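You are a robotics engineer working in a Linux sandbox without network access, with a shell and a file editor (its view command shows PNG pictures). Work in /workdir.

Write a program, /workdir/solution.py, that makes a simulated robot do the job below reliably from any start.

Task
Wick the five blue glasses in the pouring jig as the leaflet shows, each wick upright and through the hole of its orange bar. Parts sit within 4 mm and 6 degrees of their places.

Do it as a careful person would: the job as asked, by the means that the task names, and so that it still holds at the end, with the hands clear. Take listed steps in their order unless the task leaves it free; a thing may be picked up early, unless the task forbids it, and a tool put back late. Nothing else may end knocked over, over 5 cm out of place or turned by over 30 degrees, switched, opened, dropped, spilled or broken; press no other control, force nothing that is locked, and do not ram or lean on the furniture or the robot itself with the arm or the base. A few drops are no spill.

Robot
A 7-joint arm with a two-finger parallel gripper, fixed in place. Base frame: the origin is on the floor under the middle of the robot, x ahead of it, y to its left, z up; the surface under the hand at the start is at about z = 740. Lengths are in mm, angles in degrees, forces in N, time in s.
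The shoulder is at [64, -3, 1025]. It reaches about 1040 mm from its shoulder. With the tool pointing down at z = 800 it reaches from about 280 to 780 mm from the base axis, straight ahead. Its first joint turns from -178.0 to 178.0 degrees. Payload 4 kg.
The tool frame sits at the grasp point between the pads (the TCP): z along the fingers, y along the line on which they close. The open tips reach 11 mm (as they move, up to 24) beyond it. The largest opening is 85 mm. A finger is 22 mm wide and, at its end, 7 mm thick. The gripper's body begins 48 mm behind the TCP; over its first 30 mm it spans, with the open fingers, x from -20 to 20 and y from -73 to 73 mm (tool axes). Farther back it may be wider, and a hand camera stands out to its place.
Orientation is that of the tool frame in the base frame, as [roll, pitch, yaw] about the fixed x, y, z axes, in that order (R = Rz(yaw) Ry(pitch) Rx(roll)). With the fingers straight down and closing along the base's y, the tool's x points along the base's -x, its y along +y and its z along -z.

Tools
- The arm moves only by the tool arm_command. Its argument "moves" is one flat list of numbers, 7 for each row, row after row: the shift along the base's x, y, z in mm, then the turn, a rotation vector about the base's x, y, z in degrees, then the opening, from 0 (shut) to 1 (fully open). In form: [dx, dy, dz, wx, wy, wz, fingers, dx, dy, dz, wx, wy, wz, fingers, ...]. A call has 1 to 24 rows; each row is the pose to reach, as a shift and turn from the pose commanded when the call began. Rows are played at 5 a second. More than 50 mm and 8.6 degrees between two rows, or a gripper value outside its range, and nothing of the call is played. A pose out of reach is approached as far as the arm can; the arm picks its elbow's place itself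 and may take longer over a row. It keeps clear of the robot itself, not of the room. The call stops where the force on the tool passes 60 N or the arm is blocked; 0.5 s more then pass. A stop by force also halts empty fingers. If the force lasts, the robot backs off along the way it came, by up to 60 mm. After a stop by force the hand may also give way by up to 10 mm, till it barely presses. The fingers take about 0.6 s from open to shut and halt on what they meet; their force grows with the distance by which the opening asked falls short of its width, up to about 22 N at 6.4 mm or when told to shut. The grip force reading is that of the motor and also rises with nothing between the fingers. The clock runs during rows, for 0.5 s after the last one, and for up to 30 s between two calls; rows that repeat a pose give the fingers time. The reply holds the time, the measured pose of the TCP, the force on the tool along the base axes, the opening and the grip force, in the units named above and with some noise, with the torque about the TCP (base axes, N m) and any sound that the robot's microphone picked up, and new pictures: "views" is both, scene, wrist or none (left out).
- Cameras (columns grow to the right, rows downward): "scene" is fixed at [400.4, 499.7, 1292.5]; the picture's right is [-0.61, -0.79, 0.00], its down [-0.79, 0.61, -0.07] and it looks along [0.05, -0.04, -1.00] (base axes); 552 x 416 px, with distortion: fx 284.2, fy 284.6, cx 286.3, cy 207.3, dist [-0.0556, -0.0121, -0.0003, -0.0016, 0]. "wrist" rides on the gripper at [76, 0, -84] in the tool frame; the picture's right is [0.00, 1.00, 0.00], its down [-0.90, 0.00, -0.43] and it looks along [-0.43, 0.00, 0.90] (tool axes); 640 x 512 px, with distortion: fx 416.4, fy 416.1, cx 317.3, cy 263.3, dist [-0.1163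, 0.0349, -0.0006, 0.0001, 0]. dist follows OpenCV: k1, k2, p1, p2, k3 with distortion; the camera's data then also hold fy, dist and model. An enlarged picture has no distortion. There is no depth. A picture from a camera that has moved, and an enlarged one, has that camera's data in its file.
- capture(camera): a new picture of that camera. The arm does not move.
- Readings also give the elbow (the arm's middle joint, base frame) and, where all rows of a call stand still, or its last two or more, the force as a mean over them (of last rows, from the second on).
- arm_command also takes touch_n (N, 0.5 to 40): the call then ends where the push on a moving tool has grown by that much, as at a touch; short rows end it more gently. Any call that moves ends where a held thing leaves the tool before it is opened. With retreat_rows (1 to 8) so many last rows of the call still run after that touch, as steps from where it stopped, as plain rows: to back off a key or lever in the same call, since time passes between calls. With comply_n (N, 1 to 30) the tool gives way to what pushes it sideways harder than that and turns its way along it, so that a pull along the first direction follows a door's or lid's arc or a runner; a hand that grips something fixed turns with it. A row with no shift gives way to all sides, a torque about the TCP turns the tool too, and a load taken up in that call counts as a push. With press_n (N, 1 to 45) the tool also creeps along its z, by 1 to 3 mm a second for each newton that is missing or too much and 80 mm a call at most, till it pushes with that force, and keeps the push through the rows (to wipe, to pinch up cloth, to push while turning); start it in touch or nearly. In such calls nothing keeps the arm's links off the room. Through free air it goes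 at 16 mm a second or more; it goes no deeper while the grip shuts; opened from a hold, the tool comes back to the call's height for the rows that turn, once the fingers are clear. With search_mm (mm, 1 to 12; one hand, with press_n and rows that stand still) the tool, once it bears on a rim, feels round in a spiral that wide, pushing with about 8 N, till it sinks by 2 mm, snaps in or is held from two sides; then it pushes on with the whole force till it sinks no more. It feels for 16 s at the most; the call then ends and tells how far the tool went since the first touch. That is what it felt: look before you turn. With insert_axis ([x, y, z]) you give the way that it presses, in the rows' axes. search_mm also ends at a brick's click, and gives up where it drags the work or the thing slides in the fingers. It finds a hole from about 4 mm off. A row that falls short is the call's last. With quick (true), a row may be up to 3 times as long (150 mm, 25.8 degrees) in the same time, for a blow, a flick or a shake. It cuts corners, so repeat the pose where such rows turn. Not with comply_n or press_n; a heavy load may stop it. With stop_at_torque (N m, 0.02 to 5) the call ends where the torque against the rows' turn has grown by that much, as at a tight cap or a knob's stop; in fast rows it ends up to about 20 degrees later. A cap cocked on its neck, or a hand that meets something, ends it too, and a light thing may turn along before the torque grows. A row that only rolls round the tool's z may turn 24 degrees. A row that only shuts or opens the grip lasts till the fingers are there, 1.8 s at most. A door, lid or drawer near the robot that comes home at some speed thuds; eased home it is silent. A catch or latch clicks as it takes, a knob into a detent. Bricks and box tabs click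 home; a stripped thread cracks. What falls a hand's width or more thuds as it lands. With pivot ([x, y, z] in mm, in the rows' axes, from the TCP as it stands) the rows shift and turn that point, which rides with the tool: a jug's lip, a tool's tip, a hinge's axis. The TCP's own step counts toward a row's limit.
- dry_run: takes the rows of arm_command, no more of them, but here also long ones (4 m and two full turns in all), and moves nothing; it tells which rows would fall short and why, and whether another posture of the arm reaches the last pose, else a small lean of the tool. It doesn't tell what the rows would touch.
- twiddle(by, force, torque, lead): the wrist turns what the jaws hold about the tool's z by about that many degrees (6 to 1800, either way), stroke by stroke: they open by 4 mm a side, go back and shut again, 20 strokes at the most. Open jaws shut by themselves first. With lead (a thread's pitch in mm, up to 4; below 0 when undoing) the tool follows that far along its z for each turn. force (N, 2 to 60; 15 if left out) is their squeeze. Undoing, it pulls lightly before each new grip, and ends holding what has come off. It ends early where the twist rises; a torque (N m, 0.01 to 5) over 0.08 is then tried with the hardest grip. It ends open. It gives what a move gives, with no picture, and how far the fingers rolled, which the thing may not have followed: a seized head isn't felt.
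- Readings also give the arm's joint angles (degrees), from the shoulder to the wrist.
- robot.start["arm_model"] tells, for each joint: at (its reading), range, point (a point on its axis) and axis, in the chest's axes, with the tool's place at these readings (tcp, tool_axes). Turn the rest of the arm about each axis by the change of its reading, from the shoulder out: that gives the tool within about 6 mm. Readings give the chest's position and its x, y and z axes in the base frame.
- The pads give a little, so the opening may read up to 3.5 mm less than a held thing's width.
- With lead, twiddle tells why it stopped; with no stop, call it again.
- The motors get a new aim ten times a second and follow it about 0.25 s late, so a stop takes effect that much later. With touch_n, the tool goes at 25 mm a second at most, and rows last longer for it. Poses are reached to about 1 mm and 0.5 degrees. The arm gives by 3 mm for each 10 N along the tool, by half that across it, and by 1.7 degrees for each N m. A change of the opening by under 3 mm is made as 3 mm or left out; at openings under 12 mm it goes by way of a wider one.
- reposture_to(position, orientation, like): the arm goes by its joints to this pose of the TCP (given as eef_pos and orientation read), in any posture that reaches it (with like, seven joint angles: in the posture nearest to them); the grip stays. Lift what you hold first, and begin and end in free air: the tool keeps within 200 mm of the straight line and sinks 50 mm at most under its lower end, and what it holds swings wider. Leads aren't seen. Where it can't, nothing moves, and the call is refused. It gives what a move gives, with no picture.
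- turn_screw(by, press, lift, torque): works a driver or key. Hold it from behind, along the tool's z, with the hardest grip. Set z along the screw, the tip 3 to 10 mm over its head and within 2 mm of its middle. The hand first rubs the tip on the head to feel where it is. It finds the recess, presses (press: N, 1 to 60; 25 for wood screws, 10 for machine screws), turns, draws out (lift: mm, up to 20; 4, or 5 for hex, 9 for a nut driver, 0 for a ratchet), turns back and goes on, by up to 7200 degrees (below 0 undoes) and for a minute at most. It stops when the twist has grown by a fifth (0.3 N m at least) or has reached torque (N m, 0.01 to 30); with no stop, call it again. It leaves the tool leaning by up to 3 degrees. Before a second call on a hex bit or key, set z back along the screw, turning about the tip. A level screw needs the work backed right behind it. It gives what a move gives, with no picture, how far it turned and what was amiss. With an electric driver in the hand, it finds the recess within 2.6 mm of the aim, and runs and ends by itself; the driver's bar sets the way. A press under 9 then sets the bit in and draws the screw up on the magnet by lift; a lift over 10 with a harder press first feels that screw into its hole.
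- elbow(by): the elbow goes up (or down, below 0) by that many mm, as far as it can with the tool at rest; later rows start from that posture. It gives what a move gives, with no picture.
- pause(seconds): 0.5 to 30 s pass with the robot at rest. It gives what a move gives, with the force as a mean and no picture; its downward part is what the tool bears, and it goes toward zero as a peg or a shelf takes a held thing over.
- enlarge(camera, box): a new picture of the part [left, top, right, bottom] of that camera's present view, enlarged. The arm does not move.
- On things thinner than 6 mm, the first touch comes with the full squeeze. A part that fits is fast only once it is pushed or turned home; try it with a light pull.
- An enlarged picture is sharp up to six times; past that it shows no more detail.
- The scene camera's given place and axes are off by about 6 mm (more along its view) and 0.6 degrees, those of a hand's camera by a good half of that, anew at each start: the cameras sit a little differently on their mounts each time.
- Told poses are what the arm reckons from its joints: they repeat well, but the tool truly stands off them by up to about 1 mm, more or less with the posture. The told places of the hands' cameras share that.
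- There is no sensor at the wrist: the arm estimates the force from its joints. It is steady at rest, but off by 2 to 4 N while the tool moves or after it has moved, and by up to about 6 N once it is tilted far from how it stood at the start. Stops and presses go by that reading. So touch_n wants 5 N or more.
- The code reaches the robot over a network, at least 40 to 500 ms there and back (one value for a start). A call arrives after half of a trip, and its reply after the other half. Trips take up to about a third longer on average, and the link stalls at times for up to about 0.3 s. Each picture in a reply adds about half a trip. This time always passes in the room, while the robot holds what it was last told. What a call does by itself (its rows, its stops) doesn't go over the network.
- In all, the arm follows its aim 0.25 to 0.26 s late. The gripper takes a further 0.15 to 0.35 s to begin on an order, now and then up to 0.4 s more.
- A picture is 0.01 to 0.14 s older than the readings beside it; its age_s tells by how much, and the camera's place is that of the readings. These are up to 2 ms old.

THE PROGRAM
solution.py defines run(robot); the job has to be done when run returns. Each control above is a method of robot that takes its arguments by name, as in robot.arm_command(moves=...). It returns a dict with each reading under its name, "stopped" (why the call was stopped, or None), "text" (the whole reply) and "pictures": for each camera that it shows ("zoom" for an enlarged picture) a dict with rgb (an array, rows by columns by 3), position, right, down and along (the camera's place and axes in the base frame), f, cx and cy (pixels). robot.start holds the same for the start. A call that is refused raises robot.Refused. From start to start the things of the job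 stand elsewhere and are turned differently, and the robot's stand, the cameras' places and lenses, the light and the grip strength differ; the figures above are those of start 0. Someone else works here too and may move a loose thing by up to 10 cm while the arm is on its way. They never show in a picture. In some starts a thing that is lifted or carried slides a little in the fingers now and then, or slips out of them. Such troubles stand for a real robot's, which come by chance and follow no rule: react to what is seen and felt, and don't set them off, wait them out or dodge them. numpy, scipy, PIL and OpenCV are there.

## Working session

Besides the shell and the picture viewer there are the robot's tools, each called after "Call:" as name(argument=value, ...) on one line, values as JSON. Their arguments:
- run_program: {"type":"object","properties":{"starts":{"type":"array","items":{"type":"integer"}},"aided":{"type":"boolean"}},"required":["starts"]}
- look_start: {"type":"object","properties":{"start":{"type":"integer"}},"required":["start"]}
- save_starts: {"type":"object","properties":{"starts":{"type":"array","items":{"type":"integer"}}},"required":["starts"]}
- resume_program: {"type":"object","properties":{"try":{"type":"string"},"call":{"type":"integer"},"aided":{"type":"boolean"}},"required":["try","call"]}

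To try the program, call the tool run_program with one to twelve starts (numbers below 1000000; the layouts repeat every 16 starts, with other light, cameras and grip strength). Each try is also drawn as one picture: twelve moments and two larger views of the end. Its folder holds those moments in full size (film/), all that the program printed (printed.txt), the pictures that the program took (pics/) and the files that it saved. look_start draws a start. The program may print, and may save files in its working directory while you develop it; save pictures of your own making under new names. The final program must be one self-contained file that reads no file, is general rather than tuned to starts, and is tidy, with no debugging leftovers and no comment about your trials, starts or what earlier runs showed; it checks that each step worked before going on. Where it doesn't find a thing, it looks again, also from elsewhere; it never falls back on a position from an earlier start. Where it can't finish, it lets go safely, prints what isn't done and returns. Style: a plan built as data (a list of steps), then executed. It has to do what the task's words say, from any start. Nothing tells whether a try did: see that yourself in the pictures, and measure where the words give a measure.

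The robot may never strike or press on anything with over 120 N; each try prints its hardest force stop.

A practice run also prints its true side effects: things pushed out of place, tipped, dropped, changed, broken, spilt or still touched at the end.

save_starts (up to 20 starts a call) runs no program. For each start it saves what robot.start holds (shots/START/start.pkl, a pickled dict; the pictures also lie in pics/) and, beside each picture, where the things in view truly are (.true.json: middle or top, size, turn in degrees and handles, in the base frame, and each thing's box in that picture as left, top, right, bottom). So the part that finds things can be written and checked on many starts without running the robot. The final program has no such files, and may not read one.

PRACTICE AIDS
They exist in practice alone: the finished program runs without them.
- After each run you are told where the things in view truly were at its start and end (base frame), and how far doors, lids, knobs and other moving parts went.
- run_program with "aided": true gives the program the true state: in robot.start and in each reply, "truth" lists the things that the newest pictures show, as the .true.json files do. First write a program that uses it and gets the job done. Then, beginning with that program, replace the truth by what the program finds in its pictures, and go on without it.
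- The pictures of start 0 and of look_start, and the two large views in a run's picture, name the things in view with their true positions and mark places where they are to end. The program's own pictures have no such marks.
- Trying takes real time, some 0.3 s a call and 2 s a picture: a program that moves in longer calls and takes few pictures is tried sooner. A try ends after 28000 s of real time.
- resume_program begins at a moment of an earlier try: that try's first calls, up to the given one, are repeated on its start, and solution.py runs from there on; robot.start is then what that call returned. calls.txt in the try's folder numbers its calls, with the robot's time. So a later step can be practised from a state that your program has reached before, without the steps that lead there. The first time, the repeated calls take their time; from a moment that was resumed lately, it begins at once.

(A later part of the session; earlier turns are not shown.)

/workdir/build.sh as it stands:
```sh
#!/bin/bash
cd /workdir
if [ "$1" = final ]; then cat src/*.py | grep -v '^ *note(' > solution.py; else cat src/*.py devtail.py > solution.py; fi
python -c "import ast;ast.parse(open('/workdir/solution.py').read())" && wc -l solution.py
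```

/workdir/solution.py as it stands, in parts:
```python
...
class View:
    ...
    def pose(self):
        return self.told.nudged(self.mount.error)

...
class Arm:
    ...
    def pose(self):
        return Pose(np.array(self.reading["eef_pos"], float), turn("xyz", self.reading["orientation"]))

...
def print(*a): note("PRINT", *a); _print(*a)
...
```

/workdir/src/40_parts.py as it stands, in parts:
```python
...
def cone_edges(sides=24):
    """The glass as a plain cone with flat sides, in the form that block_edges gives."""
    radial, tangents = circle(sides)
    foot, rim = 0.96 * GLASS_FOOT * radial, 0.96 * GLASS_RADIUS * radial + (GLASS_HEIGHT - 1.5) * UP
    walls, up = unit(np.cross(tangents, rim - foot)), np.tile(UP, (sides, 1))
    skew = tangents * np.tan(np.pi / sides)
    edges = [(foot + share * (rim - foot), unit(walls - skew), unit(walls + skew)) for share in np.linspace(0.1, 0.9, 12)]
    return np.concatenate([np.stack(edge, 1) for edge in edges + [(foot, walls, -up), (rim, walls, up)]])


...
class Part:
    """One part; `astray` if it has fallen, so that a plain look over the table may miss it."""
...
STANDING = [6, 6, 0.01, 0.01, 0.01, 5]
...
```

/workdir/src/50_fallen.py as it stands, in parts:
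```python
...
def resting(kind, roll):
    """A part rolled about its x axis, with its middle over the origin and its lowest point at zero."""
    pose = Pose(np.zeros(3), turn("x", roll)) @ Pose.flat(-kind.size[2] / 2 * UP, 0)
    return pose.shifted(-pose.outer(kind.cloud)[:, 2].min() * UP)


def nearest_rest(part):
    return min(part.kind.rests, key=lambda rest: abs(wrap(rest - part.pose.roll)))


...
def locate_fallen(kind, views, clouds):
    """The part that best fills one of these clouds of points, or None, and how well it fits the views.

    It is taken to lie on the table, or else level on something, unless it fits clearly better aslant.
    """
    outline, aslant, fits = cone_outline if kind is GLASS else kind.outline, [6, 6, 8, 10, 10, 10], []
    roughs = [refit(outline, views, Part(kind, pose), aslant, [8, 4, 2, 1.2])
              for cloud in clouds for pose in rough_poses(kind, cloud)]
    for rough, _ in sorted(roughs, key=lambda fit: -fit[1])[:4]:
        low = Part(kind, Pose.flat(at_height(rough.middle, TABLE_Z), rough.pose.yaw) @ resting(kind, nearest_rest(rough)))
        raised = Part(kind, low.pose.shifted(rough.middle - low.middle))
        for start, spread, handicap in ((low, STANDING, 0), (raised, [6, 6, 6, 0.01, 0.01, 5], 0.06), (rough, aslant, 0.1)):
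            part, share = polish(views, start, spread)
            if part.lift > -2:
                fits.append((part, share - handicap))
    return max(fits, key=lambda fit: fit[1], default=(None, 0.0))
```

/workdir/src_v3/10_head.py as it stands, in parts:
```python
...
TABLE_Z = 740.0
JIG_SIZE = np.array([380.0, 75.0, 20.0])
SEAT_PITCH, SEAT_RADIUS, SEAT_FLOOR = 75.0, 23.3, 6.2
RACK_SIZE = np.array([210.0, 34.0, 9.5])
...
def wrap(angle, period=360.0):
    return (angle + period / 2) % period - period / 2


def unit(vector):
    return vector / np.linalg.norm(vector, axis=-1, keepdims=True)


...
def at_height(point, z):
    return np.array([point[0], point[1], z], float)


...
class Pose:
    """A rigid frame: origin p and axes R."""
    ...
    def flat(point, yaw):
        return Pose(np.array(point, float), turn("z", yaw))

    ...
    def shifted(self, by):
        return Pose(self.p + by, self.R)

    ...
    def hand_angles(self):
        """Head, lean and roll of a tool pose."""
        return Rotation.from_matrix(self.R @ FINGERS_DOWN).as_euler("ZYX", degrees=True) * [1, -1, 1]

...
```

```bash
cd /workdir && cat src/70_bench.py
```

```text
# ---------------------------------------------------------------- planning

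HOVER = 70.0
BACK_ROOM = 245.0  # The hand stays this near behind the jig, for the table stands at a wall.
LEANS = (0, 10, -10, 20, -20, 30, -30, 40, -40, 50)


@dataclass(eq=False)
class Grasp:
    """A part's pose in the tool frame, its width between the pads and the opening that clears it.

    `lands` is the roll at which the part is to be set down, 0 for upright.
    """
    held: Pose
    width: float
    opening: float
    penalty: float = 0.0
    fits_jig: bool = True
    lands: float = 0.0

    def tool(self, pose):
        return pose @ self.held.inverse()

    def matches(self, width):
        """Whether the fingers stand as they would with the part between them."""
        return abs(width - self.width) < min(4.5, 0.6 * self.width)


def bar_grasps(lean):
    """By its ends, as it must go into the jig, or by its sides; off its middle where room is short."""
    sine, cosine = np.sin(np.radians(lean)), np.cos(np.radians(lean))
    for heads, width, offsets in (((90, 270), BAR_SIZE[0], (0, 4, -4, 8, -8)),
                                  ((0, 180), BAR_SIZE[1], (0, 10, -10, 20, -20))):
        tip = tip_reach(width)
        for head, offset in itertools.product(heads, offsets):
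            tcp = (2.5 + tip * cosine + 11 * abs(sine)) * UP + (offset - (tip - 8) * sine) * level(head)
            yield Grasp(Pose.hand(tcp, head, lean).inverse(), width, min(width + 10, OPEN),
                        3 * abs(offset) / max(offsets), fits_jig=width == BAR_SIZE[0])


def glass_grasps(lean):
    for head in range(0, 360, 15):
        yield Grasp(Pose.hand((GLASS_HEIGHT - 8) * UP, head, lean).inverse(), 2 * GLASS_RADIUS - 1.5, 66.0,
                    1.0 * (lean > 10))


def wick_grasps(lean):
    """Near its top. Leaning forward, the shut fingers hide the wick's foot from the camera."""
    for head in range(0, 360, 15):
        yield Grasp(Pose.hand((WICK_LENGTH - 14) * UP, head, lean).inverse(), 2 * ROD_RADIUS, 22.0, 4.0 * (lean > 10))


def rolling_grasps(part):
    """Across a toppled part, leaning so that the hand can roll it to another of its rests."""
    kind, roll = part.kind, part.pose.roll
    heights, width, opening = {GLASS: ([30], 46, 66), WICK: ([18, 30, 42, 54], 2 * ROD_RADIUS, 16),
                               BAR: ([BAR_SIZE[2] / 2], BAR_SIZE[0], OPEN)}[kind]
    corners = box_corners(hand_boxes(opening))
    for height, lands, slant, head in itertools.product(heights, kind.rests, range(-54, 55, 3), (90, 270)):
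        slants = np.radians([slant, slant + wrap(lands - roll)])
        if abs(slants[1]) > np.radians(55):
            continue
        # The tool stands back far enough for its fingertips to clear the table, before and after.
        rooms = [resting(kind, rest).outer(height * UP)[2] - 1.7 for rest in (roll, lands)]
        back = max(0, *(tip_reach(width) + (11 * np.abs(np.sin(slants)) - rooms) / np.cos(slants)))
        tool = (Pose(height * UP, turn("x", slant - roll)) @ Pose.hand([0, 0, 0], head)).nudged([0, 0, -back, 0, 0, 0])
        if (resting(kind, lands) @ tool).outer(corners)[:, 2].min() > 1.5:
            penalty = 4 * np.sum(slants ** 2) + 60 / min(rooms) + 30 * (abs(lands) > part.pose.tilt - TOPPLED)
            yield Grasp(tool.inverse(), width, opening, penalty, fits_jig=False, lands=lands)


def crosswise_grasps(part):
    """The other way across a toppled part, good only for laying it down where there is more room."""
    frame = Pose.flat(at_height(part.middle, TABLE_Z + part.lift), part.pose.yaw)
    _, span, height = np.ptp(frame.inner(part.cloud), axis=0)
    width = part.kind.size[np.abs(frame.R[:, 1] @ part.pose.R).argmax()]
    for lean, head in itertools.product(LEANS if span < OPEN - 10 else (), (0, 180)):
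        sine, cosine, tip = np.sin(np.radians(lean)), np.cos(np.radians(lean)), tip_reach(width)
        tcp = max(0.6 * height, 2.5 + tip * cosine + 11 * abs(sine)) * UP - (tip - 8) * sine * level(head)
        yield Grasp((frame @ Pose.hand(tcp, head, lean)).inverse() @ part.pose, width, span + 10,
                    45 + abs(lean) / 12, fits_jig=False, lands=nearest_rest(part))


def grasps(part):
    """The ways to hold a part."""
    if part.toppled:
        yield from itertools.chain(rolling_grasps(part), crosswise_grasps(part))
        return
    for lean in LEANS:
        for grasp in {GLASS: glass_grasps, WICK: wick_grasps, BAR: bar_grasps}[part.kind](lean):
            grasp.penalty += abs(lean) / 12 + 0.5 * (lean < 0) + 40 * abs(grasp.tool(part.pose).R[2, 1])
            yield grasp


def alike(kind, pose):
    """The poses, turned about the vertical, that look the same as this one."""
    if pose.tilt > TOPPLED:
        return [pose]
    return [pose @ Pose.flat([0, 0, 0], yaw) for yaw in np.arange(0, 360, kind.symmetry or 15)]


def fixture_cloud(size):
    """A block with the tabs by which it is screwed down."""
    return np.r_[block_cloud(size, 6.0), block_cloud([size[0] + 46, 22, 6], 8.0)]


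def leaflet_cloud():
    across, up = np.meshgrid(np.linspace(-0.5, 0.5, 43) * LEAFLET_WIDTH, np.linspace(0, LEAFLET_LENGTH, 31))
    base = block_cloud([LEAFLET_WIDTH, LEAFLET_DEPTH, 4], 12.0) + [0, LEAFLET_DEPTH / 2, 0]
    return np.r_[leaflet_face(across, up).reshape(-1, 3), base]


def nearest_alike(kind, pose, to):
    return min(alike(kind, pose), key=lambda twin: abs(wrap((to.inverse() @ twin).yaw)))


class Bench:
    """What is known to stand on the table, and where that leaves room for the hand."""

    def __init__(self, jig, leaflet):
        self.jig, self.leaflet, self.rack = jig, leaflet, None
        self.loose, self.seated = [], {}
        self.span = np.array([-0.5, 0.5]) * JIG_SIZE[0]

    def place_of(self, kind, seat):
        """Where a part belongs."""
        return self.jig @ Pose.flat([(seat - (COUNT - 1) / 2) * SEAT_PITCH, 0, kind.seated_z], kind.seated_yaw)

    def pockets(self):
        """Where the wicks stand in their rack."""
        return [self.rack.outer([(k - (COUNT - 1) / 2) * RACK_PITCH, 0, RACK_FLOOR]) for k in range(COUNT)]

    def parts(self, kind):
        return [part for part in self.loose + list(self.seated.values()) if part.kind is kind]

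    def loose_ones(self, kind):
        return [part for part in self.loose if part.kind is kind]

    def over_jig(self, points):
        return np.any(np.all(np.abs(self.jig.inner(points)[..., :2]) < JIG_SIZE[:2] / 2 + 5, -1))

    def forget(self, part):
        self.loose = [other for other in self.loose if other is not part]
        self.seated = {key: other for key, other in self.seated.items() if other is not part}

    def settle(self, part, seat):
        self.forget(part)
        self.seated[part.kind, seat] = part

    def add(self, part):
        self.loose.append(part)
        along = self.jig.inner(part.pose.p)[0]
        self.span = np.array([min(self.span[0], along - 55), max(self.span[1], along + 55)])

    def cloud(self, without=None, only_fixed=False):
        clouds = [self.jig.outer(fixture_cloud(JIG_SIZE)), self.leaflet.outer(leaflet_cloud())]
        if self.rack is not None:
            clouds.append(self.rack.outer(fixture_cloud(RACK_SIZE)))
        parts = [] if only_fixed else self.loose + list(self.seated.values())
        return np.concatenate(clouds + [part.cloud for part in parts if part is not without])

    def strain(self, tool, opening, cloud):
        """How awkward it is to come down to a tool pose; infinite if it cannot be done."""
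        def gap_at(rises, drift=0.0):
            shifts = (rise * UP + drift * (rise - HOVER) * self.jig.R[:, 0] for rise in rises)
            return min(gap_to_boxes(tool.shifted(shift).inner(near), boxes, 25.0) for shift in shifts)

        room = min(ease(tool), ease(tool.shifted(HOVER * UP)))
        boxes = hand_boxes(opening)
        along, back, height = self.jig.inner(tool.outer(box_corners(boxes))).T
        if room < 3 or height.min() < 1.5 or back.max() > BACK_ROOM - 3:
            return np.inf
        near = cloud[np.hypot(*(cloud - tool.p)[:, :2].T) < 260]
        gap = gap_at(np.linspace(0, HOVER, 6))
        if gap < 3 or all(gap_at((100, 135, 170), drift) < 8 for drift in (0, -0.5, 0.5)):
            return np.inf
        # Nothing is known about what stands beyond the outermost parts, so the hand keeps near them.
        beyond = max(self.span[0] - along.min(), along.max() - self.span[1], back.max() - BACK_ROOM + 40, 0)
        return 25 / room + 30 / gap + beyond / 10

    def best_placing(self, kind, grasp, place, cloud, known=None):
        """The cost and the part's pose for the easiest way to put a held part down at a place."""
        known, options = {} if known is None else known, []
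        for pose in alike(kind, place):
            tool = grasp.tool(pose)
            key = (*np.rint(tool.p), *np.rint(tool.R[:, 0] * 100), *np.rint(tool.R[:, 2] * 100))
            if key not in known:
                known[key] = self.strain(tool, grasp.opening, cloud)
            options.append((known[key], pose))
        return min(options, key=lambda option: option[0])

    def hemmed_in(self, part, place):
        """Whether a loose part of the same kind stands near the straight way from this one to a place."""
        way = np.linspace(part.pose.p, place.p, 20)[1:]
        return any(apart(point, other.pose.p) < part.kind.size[0] + 30
                   for other in self.loose_ones(part.kind) if other is not part for point in way)

    def best_grasp(self, parts, place, hand):
        """The easiest part to fetch and how; one that cannot go straight to its place comes last."""
        best, known, everything = (np.inf, None, None), {}, self.cloud()
        for part in parts:
            cloud = self.cloud(without=part)
            far = apart(part.pose.p, SHOULDER) / 100 + (4 if part.kind is GLASS and self.hemmed_in(part, place) else 0)
            for grasp in grasps(part):
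                tool = grasp.tool(part.pose)
                cost = far + grasp.penalty + abs(unwound_angles(tool)[0] - unwound_angles(hand)[0]) / 150
                if cost < best[0]:
                    cost += self.strain(tool, grasp.opening, cloud)
                if cost < best[0]:
                    around = (cloud, None) if apart(part.pose.p, place.p) < 100 else (everything, known)
                    cost += min(self.best_placing(part.kind, grasp, place, *around)[0], 12) if grasp.fits_jig else 12
                    if cost < best[0]:
                        best = (cost, part, grasp)
        return best[1], best[2]

    def within_reach(self, part, onward=False):
        """Whether a part can be fetched even when the jig is full; if asked, by a hold that takes it onward."""
        full = [Part(kind, self.place_of(kind, seat)).cloud for kind in KINDS for seat in range(COUNT)]
        cloud = self.cloud() if part.toppled else np.concatenate([self.cloud(only_fixed=True)] + full)
        return any(np.isfinite(self.strain(grasp.tool(part.pose), grasp.opening, cloud)) for grasp in grasps(part)
                   if not onward or grasp.fits_jig or abs(grasp.lands) < part.pose.tilt - TOPPLED)

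    def free_spot(self, kind, grasp, near):
        """A roomy place on the table, in front of the jig, where a held part can be taken anew."""
        cloud, rest, options = self.cloud(), resting(kind, grasp.lands), []
        radius = np.abs(rest.outer(kind.cloud)[:, :2]).max()
        for along, back in itertools.product(range(-330, 331, 30), (-80, -105, -130, -155)):
            spot = self.jig.outer([along, back, 0])
            room = np.hypot(*(cloud - spot)[:, :2].T).min() - radius
            if room > 3 and self.span[0] < along < self.span[1]:
                options.append((200 / min(room, 45) + apart(spot, near) / 150, spot))
        for _, spot in sorted(options, key=lambda option: option[0]):
            yaws = np.arange(0, 360 if grasp.lands else max(kind.symmetry, 1), 22.5)
            ways = [self.best_placing(kind, grasp, Pose.flat(spot + 3 * UP, yaw) @ rest, cloud) for yaw in yaws]
            for cost, pose in sorted(ways, key=lambda way: way[0]):
                if cost < 12 and self.within_reach(Part(kind, pose.shifted(-3 * UP)), onward=True):
                    return pose
        return None

    def gap(self, tool, opening, cloud, load=None):
        """The room round the hand and its load, which is a part in the tool frame."""
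        boxes, near = hand_boxes(opening), cloud[np.hypot(*(cloud - tool.p)[:, :2].T) < 320]
        gaps = [gap_to_boxes(tool.inner(near), boxes, 25.0),
                BACK_ROOM - self.jig.inner(tool.outer(box_corners(boxes)))[:, 1].max()]
        if load is not None:
            bounds = np.stack([load.kind.cloud.min(0), load.kind.cloud.max(0)], 1)[None]
            gaps.append(gap_to_boxes((tool @ load.pose).inner(near), bounds, 25.0))
        return min(gaps)

    def route(self, start, goal, opening, load=None):
        """The corners of a low path on which the hand and its load stay clear, or None."""
        def clear(pose):
            margin = min(room, *(least + 0.3 * apart(pose.p, end.p) for least, end in ends))
            return ease(pose) > -3 and self.gap(pose, opening, cloud, load) > margin

        cloud = self.cloud()
        ends = [(min(self.gap(end, opening, cloud, load) - 2, 8), end) for end in (start, goal)]
        for room in (20, 7):
            way = cheapest_way([start, goal] + list(self.stopovers(start, goal)), clear, 40 if load else 150)
            if way is not None:
                break
        return way

    def stopovers(self, start, goal):
        """Corners for a path: above and beside its ends, and in the lanes in front of the jig."""
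        first, last = unwound_angles(start), unwound_angles(goal)
        heights = min(start.p[2], goal.p[2]) + np.array([0, 20, 40, 60, 80, 105, 135, 170, 230])
        for end, aside in itertools.product((start, goal), (0, -50, 50)):
            foot = end.p + aside * self.jig.R[:, 0]
            yield from (Pose(at_height(foot, z), end.R) for z in heights if z > end.p[2] + (-3 if aside else 3))
        for share, lane, z in itertools.product((0, 0.5, 1), (-45, -85, -135), heights[::2]):
            along, back, _ = self.jig.inner(start.p + share * (goal.p - start.p))
            point = at_height(self.jig.outer([along, min(back, lane), 0]), z)
            for turned, leaning in itertools.product((0, 0.5, 1), (1, 0)):
                yield Pose.hand(point, *((first + turned * (last - first)) * [1, leaning, leaning]))


def cheapest_way(stops, clear, costly):
    """A short and low way from the first stop to the second by way of others, with every pose clear.

    At the height `costly` above the lower end, a leg counts three times its length.
    """
    points, angles = np.array([stop.p for stop in stops]), np.array([unwound_angles(stop) for stop in stops])
    height = (points[:, 2] - points[:2, 2].min()) / costly
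    costs = (np.linalg.norm(points - points[:, None], axis=2) * (1 + height + height[:, None])
             + np.linalg.norm(angles - angles[:, None], axis=2) + 40)
    checked = set()

    def passable(one, other):
        if (other, other) not in checked and not clear(stops[other]):
            costs[:, other] = np.inf
            return False
        checked.add((other, other))
        if (one, other) not in checked:
            poses = between(stops[one], stops[other], 12.0, 6.0)
            if not all(map(clear, poses[3::6] + poses)):
                costs[one, other] = np.inf
                return False
        checked.add((one, other))
        return True

    while clear(stops[1]):
        totals, previous = dijkstra(costs, indices=0, return_predecessors=True)
        if not np.isfinite(totals[1]):
            return None
        way = [1]
        while way[0] != 0:
            way.insert(0, previous[way[0]])
        if all(map(passable, way, way[1:])):
            return [stops[k] for k in way[1:]]
    return None
```

```bash
cd /workdir && cat src/80_job.py src/90_run.py
```

```text
# ---------------------------------------------------------------- the job

SAFE_Z = TABLE_Z + 322
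SURVEY = ((-280, -40), (0, -40), (300, -40), (-380, -120), (380, -120), (-170, -130), (170, -130),
          (-330, 90), (330, 90))
HUNT = ((-130, -40), (-60, -150), (60, -150), (130, -40))
CLOSE_LOOKS = ((180, 0), (145, 45), (90, 20), (35, 45), (0, 0))
SHIFT_ALLOWED, TURN_ALLOWED = 2.5, 3.0


class Job:
    """The things that the plan's steps ask of the robot. A step that is already done does nothing."""

    def __init__(self, robot):
        self.arm = Arm(robot)
        self.bench = None
        self.part = self.grasp = self.missed = None
        self.checked = set()

    # -------- moving

    def travel(self, goal):
        load = self.part and Part(self.part.kind, self.grasp.held)
        way = self.bench.route(self.arm.aim, goal, self.arm.opening, load)
        if way is None:
            raise Trouble("found no clear path")
        self.arm.go(*way, step=30.0 if load else 42.0)
        self.arm.lift_elbow()

    def tour(self, poses):
        """The views from those of the poses to which a clear path leads, with the fingers open."""
        arm, bench = self.arm, self.bench
        arm.opening = OPEN
        for pose in poses:
            way = bench.gap(pose, OPEN, bench.cloud()) > 12 and bench.route(arm.aim, pose, OPEN)
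            if way:
                arm.go(*way, step=42.0)
                arm.lift_elbow()
                yield arm.look()

    def close_up(self, part, slack, view=None):
        points = np.concatenate([part.cloud + slack * way for way in circle(4)[0]])
        return self.arm.look_at(view or self.arm.look(), points)

    @staticmethod
    def overlook(jig, along, back):
        return camera_aimed(jig.outer([along, back, 0]), 430, jig.yaw + 90, 25)

    # -------- finding the jig

    def find_jig(self):
        """Find the jig and the leaflet, and measure on the jig how the hand's camera is mounted."""
        if self.bench is not None:
            return
        arm = self.arm
        jig, views = self.sweep_for_jig()
        for along in (300, -280):
            arm.go(self.overlook(jig, along, -40))
            views.append(arm.look())
        jig = self.calibrate(views, jig)
        self.bench = Bench(jig, seek_leaflet(views, jig)[0])
        self.take_stock(views)
        for along, head in ((-130, 180), (130, 0)):
            self.travel(camera_aimed(jig.outer([along, -10, JIG_SIZE[2]]), 235, jig.yaw + head, 0))
            views.append(arm.look())
        self.bench.jig = self.calibrate(views, jig)
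        note("mount", arm.mount.error.round(4).tolist(), self.bench.jig)
        self.take_stock(views)

    def sweep_for_jig(self):
        """Look round from high up until the jig shows, and once more from straight in front of it."""
        def glance(pose):
            arm.go(pose)
            arm.mount = Mount()
            view = arm.look()
            return (*seek_jig(view), view)

        arm = self.arm
        arm.go(Pose(at_height(arm.aim.p, max(SAFE_Z, arm.aim.p[2])), arm.aim.R))
        first = bearing(arm.aim.p)
        for head in sorted(np.arange(-90, 91, 22.5), key=lambda head: abs(head - 0.6 * first)):
            jig, score, view = glance(camera_aimed(at_height(630 * level(head), TABLE_Z), 430, head, 25))
            for _ in range(2):
                if score > 0.45 and ease(self.overlook(jig, 0, -40)) > 0:
                    aimed_at = jig.p
                    jig, score, view = glance(self.overlook(jig, 0, -40))
                    if score > 0.72 and apart(jig.p, aimed_at) < 80:
                        return jig, [view]
        raise Trouble("cannot find the jig")

    @staticmethod
    def calibrate(views, jig):
        jig, share = fit_edges(views, jig_outline, jig, [10, 10, 0.01, 0.01, 0.01, 3], [12, 6, 3, 1.5, 1],
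                               mount_spread=[3, 3, 6, 0.35, 0.35, 0.35, 0.006])
        if share < 0.6:
            raise Trouble("the jig's outline does not fit the pictures")
        return Pose.flat(at_height(jig.p, TABLE_Z), jig.yaw)

    # -------- finding the parts

    def take_stock(self, views):
        """List anew the loose parts that these views show standing on the table or in the rack."""
        bench = self.bench
        leaflet, score = seek_leaflet(views, bench.jig)
        if score > 0.5:
            bench.leaflet = leaflet
        if bench.rack is None:
            rack, score = max((seek_rack(view) for view in views), key=lambda found: found[1])
            if score > 0.62:
                bench.rack = rack
        if bench.rack is not None:
            bench.rack, _ = fit_edges(views, rack_outline, bench.rack, STANDING, [5, 2.5, 1.5])
        bench.loose = [part for part in bench.loose if part.astray]
        for kind in KINDS:
            found = [sighting for view in views for sighting in self.sightings(kind, view)]
            for pose, share in sorted(found, key=lambda sighting: -sighting[1]):
                if (share > 0.55 and self.missing(kind) > 0
                        and all(apart(pose.p, other.pose.p) > 0.85 * kind.size[1] for other in bench.parts(kind))):
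                    bench.add(Part(kind, pose))

    def sightings(self, kind, view):
        bench = self.bench
        if kind is WICK:
            spots = [] if bench.rack is None else bench.pockets()
            return [locate(kind, view, spot, 4) for spot in spots if view.shows(spot, 12)]
        found = [locate(kind, view, at_height(spot, TABLE_Z), 28) for spot in patches(kind, view)
                 if not behind_leaflet(view, bench.leaflet, spot)]
        return [(pose, share) for pose, share in found if not bench.over_jig(pose.p) and on_table(view, pose.p)]

    def missing(self, kind):
        return COUNT - len(self.bench.parts(kind)) - (self.part is not None and self.part.kind is kind)

    def survey(self):
        """Look over the table from more and more places, until all the parts are accounted for."""
        views = []
        for view in self.tour(self.overlook(self.bench.jig, *place) for place in SURVEY):
            views.append(view)
            if len(views) >= 3:
                self.take_stock(views)
                if not any(map(self.missing, KINDS)):
                    return
        for kind, along in itertools.product(KINDS, (0, -300, 300)):
            if self.missing(kind):
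                self.hunt(kind, along)

    def hunt(self, kind, along):
        """Search about this place along the jig for a part that has fallen, however it lies."""
        bench = self.bench
        places = [(np.clip(along + aside, -380, 380), back) for aside, back in HUNT]
        views = list(self.tour(self.overlook(bench.jig, *place) for place in places))
        known = [part.cloud for part in bench.parts(kind)] + [bench.leaflet.outer(leaflet_cloud())]
        clouds = list(blobs(kind, views, bench.jig @ Pose.flat([along, -10, 0], 0), known))
        if kind is WICK:
            empty = [seat for seat in range(COUNT) if (WICK, seat) not in bench.seated]
            clouds += [Part(WICK, bench.place_of(WICK, seat)).cloud for seat in empty]
        part, share = locate_fallen(kind, views, clouds)
        note("HUNT", kind.name, along, len(views), part and part.pose, share)
        if share > 0.3:
            self.examine(part)

    def examine(self, part):
        """Measure from close by how a fallen part lies, and list it if it is there; returns whether it is."""
        poses = [camera_aimed(part.middle, 300, self.bench.jig.yaw + head, lean) for head, lean in CLOSE_LOOKS]
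        views = [self.close_up(part, 25, view) for view in self.tour(poses)]
        part, share = locate_fallen(part.kind, views, [part.cloud]) if len(views) > 1 else (None, 0.0)
        note("EXAMINE", part and part.kind.name, len(views), part and part.pose, share)
        if share <= 0.45:
            return False
        if part.kind is GLASS and part.pose.tilt > 170:
            twins = [Part(GLASS, part.pose @ Pose.flat([0, 0, 0], yaw), astray=True) for yaw in range(0, 360, 30)]
            part = self.bench.best_grasp(twins, part.pose, self.arm.aim)[0] or part
        self.bench.add(part)
        return True

    def find_parts(self):
        if any(map(self.missing, KINDS)):
            self.survey()

    def sight(self, part):
        """Where an upright part truly stands, from a close look."""
        pose, share = locate(part.kind, self.close_up(part, 16), part.pose.p, 12)
        note("sight", part.kind.name, pose, share)
        if share < (0.6 if part.astray else 0.68):
            self.bench.forget(part)
            if share > 0.25:
                self.examine(part)
            raise Trouble(f"the {part.kind.name} is not as it was seen")
        return nearest_alike(part.kind, pose, part.pose)

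    # -------- handling

    def take(self, parts, place):
        """Close the fingers on the handiest of these parts."""
        arm, bench = self.arm, self.bench
        for _ in range(3):
            part, grasp = bench.best_grasp(parts, place, arm.aim)
            if part is None:
                raise Trouble("no part for this step is within reach")
            arm.opening = grasp.opening
            self.travel(grasp.tool(part.pose).shifted(HOVER * UP))
            before, part.pose = part.pose, self.sight(part) if part.upright else part.pose
            if apart(part.pose.p, before.p) < 6 and abs(wrap(part.pose.yaw - before.yaw)) < 8:
                break
        bench.forget(part)
        self.missed, tool = part, grasp.tool(part.pose)
        arm.go(tool.shifted(HOVER * UP), settle=0)
        if arm.lower(tool, 5.0) > 2:
            raise Trouble(f"the fingers met something on the way to a {part.kind.name}")
        arm.grip(0 if part.kind is WICK else grasp.width - 10)
        note("grip", part.kind.name, arm.pose, arm.width)
        if not grasp.matches(arm.width):
            arm.grip(grasp.opening)
            raise Trouble(f"the fingers did not close on the {part.kind.name}")
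        self.part, self.grasp, self.missed = part, grasp, None

    def fetch(self, parts, place):
        """Lift one of these parts; one that all but slides from the fingers is set down again at once."""
        self.take(parts, place)
        self.arm.rise(self.part.kind.carry)
        if self.check_hold() > 15 or not self.grasp.matches(self.arm.width):
            name = self.part.kind.name
            self.set_down_here()
            raise Trouble(f"the {name} slid in the fingers")

    def check_hold(self):
        """Make sure that the part is in the hand, and measure how it sits there; returns how far it has slid."""
        arm, kind, before = self.arm, self.part.kind, self.grasp.held
        if not arm.gripping:
            raise Trouble(f"the {kind.name} is not in the hand")
        if not self.part.toppled:
            held, share = locate_held(kind, self.close_up(Part(kind, arm.pose @ before), 14), arm.pose, before)
            note("held", kind.name, before.inverse() @ held, share, arm.pose @ held, arm.width)
            if share > 0.8 + 0.1 * ramp(held.angle_to(before), 1, 6):
                self.grasp.held = held
        return np.linalg.norm(self.grasp.held.p - before.p)

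    def set_down_here(self):
        """Lower the held part until it meets whatever is below, let go and draw back."""
        arm, start = self.arm, self.arm.aim
        arm.lower(start.shifted(-(Part(self.part.kind, start @ self.grasp.held).lift + 3) * UP), 2.5)
        arm.grip(self.grasp.opening)
        self.part = self.grasp = None
        arm.go(start, step=15.0)

    def put(self, place):
        """Carry the held part to a place and set it down there; returns the part."""
        arm, bench, grasp = self.arm, self.bench, self.grasp
        cost, place = bench.best_placing(self.part.kind, grasp, place, bench.cloud())
        if not np.isfinite(cost):
            raise Trouble(f"there is no room to put the {self.part.kind.name} down")
        above = place.shifted(self.part.kind.carry * UP)
        self.travel(grasp.tool(above))
        self.check_hold()
        arm.go(grasp.tool(above), settle=1)
        if arm.lower(grasp.tool(place).shifted(8 * UP), 5.0) > 2:
            raise Trouble(f"the {self.part.kind.name} met something above its place")
        return self.set_down(place)

    def set_down(self, place):
        """Lower the held part the last bit until it bears, let go and draw back; returns the part."""
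        arm, part, grasp = self.arm, self.part, self.grasp
        high = arm.lower(grasp.tool(place).shifted(-9 * UP), 1.5, near=11.5) - 9
        note("put", part.kind.name, arm.pose @ grasp.held, high)
        if high > 4:
            raise Trouble(f"the {part.kind.name} met something above its place")
        arm.grip(grasp.opening)
        part.pose, self.part, self.grasp = place, None, None
        self.bench.add(part)
        arm.rise(HOVER)
        return part

    def park(self):
        """Set the held part on the table, so that it can be taken in another way."""
        bench, rolled = self.bench, self.part.toppled
        spot = bench.free_spot(self.part.kind, self.grasp, self.arm.aim.p)
        if spot is None:
            raise Trouble(f"there is no room to park the {self.part.kind.name}")
        part = self.put(spot)
        part.pose = part.pose.shifted(-part.lift * UP)
        part.astray |= part.kind is WICK
        if rolled:
            bench.forget(part)
            if not self.examine(part):
                raise Trouble(f"the {part.kind.name} did not stay where it was put")

    def can_fetch(self, part):
        return self.bench.best_grasp([part], part.pose, self.arm.aim)[0] is not None

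    def move_aside(self, part):
        if self.can_fetch(part):
            self.fetch([part], part.pose)
            self.park()

    def clear_jig(self):
        """Take off the jig whatever has fallen onto it."""
        for part in list(self.bench.loose):
            if part.astray and self.bench.over_jig(part.cloud):
                self.move_aside(part)

    def make_room(self):
        """Move any bar that the glasses and wicks would later shut in, or that shuts in the last part of a kind."""
        bench = self.bench
        for bar in bench.loose_ones(BAR):
            if not bench.seated and not bench.within_reach(bar):
                self.move_aside(bar)
        for left in map(bench.loose_ones, (GLASS, WICK)):
            if len(left) == 1 and not self.can_fetch(left[0]):
                bar = min(bench.loose_ones(BAR), key=lambda bar: apart(bar.middle, left[0].middle), default=None)
                if bar is not None and apart(bar.middle, left[0].middle) < 130:
                    self.move_aside(bar)

    def seat(self, kind, seat):
        """Bring a part to its place at one of the jig's seats, and see that it sits right."""
        bench, place = self.bench, self.bench.place_of(kind, seat)
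        if (kind, seat) not in bench.seated:
            for _ in range(6):
                self.fetch(bench.loose_ones(kind), place)
                if self.can_place(place):
                    break
                self.park()
            else:
                raise Trouble(f"found no hold by which the {kind.name} goes to its place")
            bench.settle(self.put(place), seat)
        for _ in range(3):
            if (kind, seat) in self.checked or self.inspect(kind, seat):
                self.checked.add((kind, seat))
                return
            self.adjust(kind, seat)
        raise Trouble(f"the {kind.name} does not stay in the middle of its place")

    def can_place(self, place):
        cost, _ = self.bench.best_placing(self.part.kind, self.grasp, place, self.bench.cloud())
        return self.grasp.fits_jig and np.isfinite(cost)

    def look_over(self, seat):
        """See that a finished seat is still as it should be."""
        self.checked.discard((BAR, seat))
        self.seat(BAR, seat)

    def inspect(self, kind, seat):
        """Measure a seated part; returns whether it is close enough to its place."""
        bench, place, part = self.bench, self.bench.place_of(kind, seat), self.bench.seated[kind, seat]
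        heads = sorted((bench.jig.yaw, bench.jig.yaw + 180), key=lambda head: abs(wrap(head - self.arm.aim.hand_angles()[0])))
        for head in heads:
            self.travel(camera_aimed(bench.place_of(WICK, seat).p, 270, head, 12))
            view = self.close_up(Part(GLASS, bench.place_of(GLASS, seat)), 25)
            pose, share = locate(kind, view, place.p, 10)
            rod = fit_edges([view], rod_outline, bench.place_of(WICK, seat), [2, 2, 0.01, 1.5, 1.5, 0.01], [3, 1.2])
            note("inspect", kind.name, place.inverse() @ pose, share, place.inverse() @ rod[0], rod[1])
            if share > 0.8 and (kind is GLASS or rod[1] > 0.6):
                part.pose = nearest_alike(kind, pose, place)
                turned = abs(wrap(part.pose.yaw - place.yaw)) if kind.symmetry else 0.0
                return apart(pose.p, place.p) < SHIFT_ALLOWED and turned < TURN_ALLOWED
        bench.forget(part)
        raise Trouble(f"the {kind.name} does not sit in its place")

    def adjust(self, kind, seat):
        """Ease a seated part over to the middle of its place."""
        place, part = self.bench.place_of(kind, seat), self.bench.seated[kind, seat]
        note("ADJUST", kind.name, seat)
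        self.take([part], place)
        place = nearest_alike(kind, place, part.pose)
        self.arm.go(self.arm.aim.shifted(4 * UP), self.grasp.tool(place).shifted(4 * UP))
        self.bench.settle(self.set_down(place), seat)

    # -------- mishaps and the end

    def recover(self):
        """Get the hand up into free air and empty after a mishap, and find out how things stand."""
        arm, bench, lost = self.arm, self.bench, None
        arm.grip(arm.opening, rows=3)
        if self.part is not None and not arm.gripping:
            lost, self.part = Part(self.part.kind, arm.pose @ self.grasp.held), None
        if self.part is not None:
            held = Part(self.part.kind, arm.pose @ self.grasp.held)
            arm.rise(held.kind.carry + held.kind.seated_z * bench.over_jig(held.cloud) - held.lift)
        elif arm.aim.p[2] < TABLE_Z + 160:
            arm.rise(HOVER)
        arm.lift_elbow()
        if bench is None:
            return
        missed, self.missed = self.missed, None
        if lost is not None:
            self.trace(lost)
        elif missed is not None and missed.astray:
            self.examine(missed)
        elif self.part is not None:
            self.check_hold()
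            self.park()
        self.survey()
        topmost = {seat: (kind, seat) for kind in KINDS for seat in range(COUNT) if (kind, seat) in bench.seated}
        self.checked = (self.checked & set(bench.seated)) - set(topmost.values())

    def trace(self, lost):
        """Find a part that has slipped from the fingers. Right over its place it will have dropped into it."""
        bench = self.bench
        for seat in range(COUNT):
            place = bench.place_of(lost.kind, seat)
            if (lost.kind, seat) not in bench.seated and apart(lost.pose.p, place.p) < 5:
                bench.settle(Part(lost.kind, place), seat)
                return
        self.hunt(lost.kind, bench.jig.inner(lost.pose.p)[0])

    def let_go(self):
        """Put down what the hand holds: on a free spot, or failing that right where it is."""
        if self.part is not None:
            try:
                self.park()
            except Trouble:
                self.set_down_here()

    def withdraw(self):
        """End with the hand well above the work."""
        if self.bench is not None:
            self.travel(self.overlook(self.bench.jig, 0, -100))


# ---------------------------------------------------------------- the plan

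@dataclass(frozen=True)
class Step:
    title: str
    action: Callable
    arguments: tuple = ()
    tries: int = 8


SAME_MISHAPS = 4
PLAN = [
    Step("find the jig", Job.find_jig, tries=2),
    Step("find the parts", Job.find_parts),
    Step("clear the jig", Job.clear_jig),
    Step("make room round the jig", Job.make_room),
    *[Step(f"{kind.name} at seat {seat + 1}", Job.seat, (kind, seat))
      for kind in KINDS for seat in reversed(range(COUNT))],
    *[Step(f"look over seat {seat + 1}", Job.look_over, (seat,)) for seat in range(COUNT)],
    Step("take the hand away", Job.withdraw),
]


def work_through(job, mishaps):
    """Do the plan's steps in order, from the top again after a mishap; returns the steps left undone."""
    failures, step = Counter(), PLAN[0]
    while True:
        try:
            if failures:
                job.recover()
            for step in PLAN:
                step.action(job, *step.arguments)
            return []
        except mishaps as mishap:
            print(f"{step.title}: {mishap}")
            failures.update([step, (step, str(mishap))])
            if failures[step] >= step.tries or failures[step, str(mishap)] >= SAME_MISHAPS:
                return [later for later in PLAN[PLAN.index(step):] if later.arguments not in job.checked]


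def run(robot):
    job, mishaps = Job(robot), (Trouble, robot.Refused, ValueError, cv2.error)
    undone = work_through(job, mishaps)
    if not undone:
        print("Done.")
        return
    for action in (job.let_go, job.withdraw):
        try:
            action()
        except mishaps as mishap:
            print(f"while giving up: {mishap}")
    print("Not done:", "; ".join(step.title for step in undone))
```

```bash
cd /workdir && rm -rf src_v4 && cp -r src src_v4 && ./build.sh final && awk 'length>120 {print FILENAME": "FNR": "length}' solution.py; python -m pyflakes solution.py 2>&1 | head; python - <<'E'
import ast,re,collections
src=open('/workdir/solution.py').read()
t=ast.parse(src)
names=[]
for n in ast.walk(t):
    if isinstance(n,(ast.FunctionDef,ast.ClassDef)): names.append(n.name)
for n in t.body:
    if isinstance(n,ast.Assign):
        for x in ast.walk(n.targets[0]):
            if isinstance(x,ast.Name): names.append(x.id)
    if isinstance(n,(ast.Import,ast.ImportFrom)):
        names+= [a.asname or a.name for a in n.names]
for nm in names:
    c=len(re.findall(r'\b'+re.escape(nm)+r'\b',src))
    if c<2: print('unused',nm)
# unused locals
for f in ast.walk(t):
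    if isinstance(f,ast.FunctionDef):
        st={x.id for x in ast.walk(f) if isinstance(x,ast.Name) and isinstance(x.ctx,ast.Store)}|{a.arg for a in f.args.args}
        ld={x.id for x in ast.walk(f) if isinstance(x,ast.Name) and isinstance(x.ctx,ast.Load)}
        u=st-ld-{'_','self'}
        if u: print(f.name,u)
E
grep -n "note\|truth\|open(\|pickle" solution.py; python rep.py 021 2>/dev/null | grep elbow | awk '{print}' | sort -k1,1 | tail -5
```

```text
1752 solution.py
solution.py: 547: 122
solution.py: 782: 122
solution.py: 784: 124
solution.py: 1628: 126
python3.13: No module named pyflakes
unused __matmul__
unused SEAT_RADIUS
foot_outline {'view', 'pose'}
3:Lengths are in mm and angles in degrees, in the robot's base frame unless noted.
   #83 t183 elbow 16.08 4.28 [0.1 -0.1 0.4|-0.0 -0.1 0.1]
   #86 t179 elbow 19.43 5.23 [-0.3 -0.6 -0.6|0.2 0.3 -0.2]
   #96 t185 elbow 42.78 3.78 [0.8 -0.2 -0.3|0.0 -0.2 -0.3]
   #96 t220 elbow 37.48 6.28 [0.2 -0.5 -0.2|-0.1 -0.1 -0.5]
   #97 t178 elbow 19.85 6.05 [0.8 0.2 -0.1|0.0 0.1 0.1]
```

```bash
cd /workdir && python - <<'E'
def rep(f,a,b):
    s=open(f).read(); assert s.count(a)==1,(f,a); open(f,'w').write(s.replace(a,b))
rep('src/10_head.py','SEAT_PITCH, SEAT_RADIUS, SEAT_FLOOR = 75.0, 23.3, 6.2','SEAT_PITCH, SEAT_FLOOR = 75.0, 6.2')
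rep('src/40_parts.py','''    edges = [(foot + share * (rim - foot), unit(walls - skew), unit(walls + skew)) for share in np.linspace(0.1, 0.9, 12)]
''','''    edges = [(foot + share * (rim - foot), unit(walls - skew), unit(walls + skew))
             for share in np.linspace(0.1, 0.9, 12)]
''')
rep('src/50_fallen.py','''        low = Part(kind, Pose.flat(at_height(rough.middle, TABLE_Z), rough.pose.yaw) @ resting(kind, nearest_rest(rough)))
        raised = Part(kind, low.pose.shifted(rough.middle - low.middle))
        for start, spread, handicap in ((low, STANDING, 0), (raised, [6, 6, 6, 0.01, 0.01, 5], 0.06), (rough, aslant, 0.1)):
''','''        below = Pose.flat(at_height(rough.middle, TABLE_Z), rough.pose.yaw)
        low = Part(kind, below @ resting(kind, nearest_rest(rough)))
        raised = Part(kind, low.pose.shifted(rough.middle - low.middle))
        guesses = ((low, STANDING, 0), (raised, [6, 6, 6, 0.01, 0.01, 5], 0.06), (rough, aslant, 0.1))
        for start, spread, handicap in guesses:
''')
rep('src/80_job.py','''        heads = sorted((bench.jig.yaw, bench.jig.yaw + 180), key=lambda head: abs(wrap(head - self.arm.aim.hand_angles()[0])))
        for head in heads:
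''','''        facing = self.arm.aim.hand_angles()[0]
        for head in sorted((bench.jig.yaw, bench.jig.yaw + 180), key=lambda head: abs(wrap(head - facing))):
''')
E
./build.sh final && awk 'length>120 {print FILENAME": "FNR": "length}' solution.py; grep -n "SEAT_RADIUS" solution.py; python rep.py 021 2>/dev/null | grep elbow | awk '{print $4, $5}' | sort -n | tail -5; python -c "
import importlib.util
s=importlib.util.spec_from_file_location('s','/workdir/solution.py');m=importlib.util.module_from_spec(s);s.loader.exec_module(m);print([x.title for x in m.PLAN])"; md5sum solution.py
```

```text
1755 solution.py
62.78 5.78
62.90 5.10
65.93 12.93
81.43 12.23
177.08 6.88
['find the jig', 'find the parts', 'clear the jig', 'make room round the jig', 'glass at seat 5', 'glass at seat 4', 'glass at seat 3', 'glass at seat 2', 'glass at seat 1', 'wick at seat 5', 'wick at seat 4', 'wick at seat 3', 'wick at seat 2', 'wick at seat 1', 'bar at seat 5', 'bar at seat 4', 'bar at seat 3', 'bar at seat 2', 'bar at seat 1', 'look over seat 1', 'look over seat 2', 'look over seat 3', 'look over seat 4', 'look over seat 5', 'take the hand away']
17bacac14e6f4dce63559f2ac89e2b0f  solution.py
```

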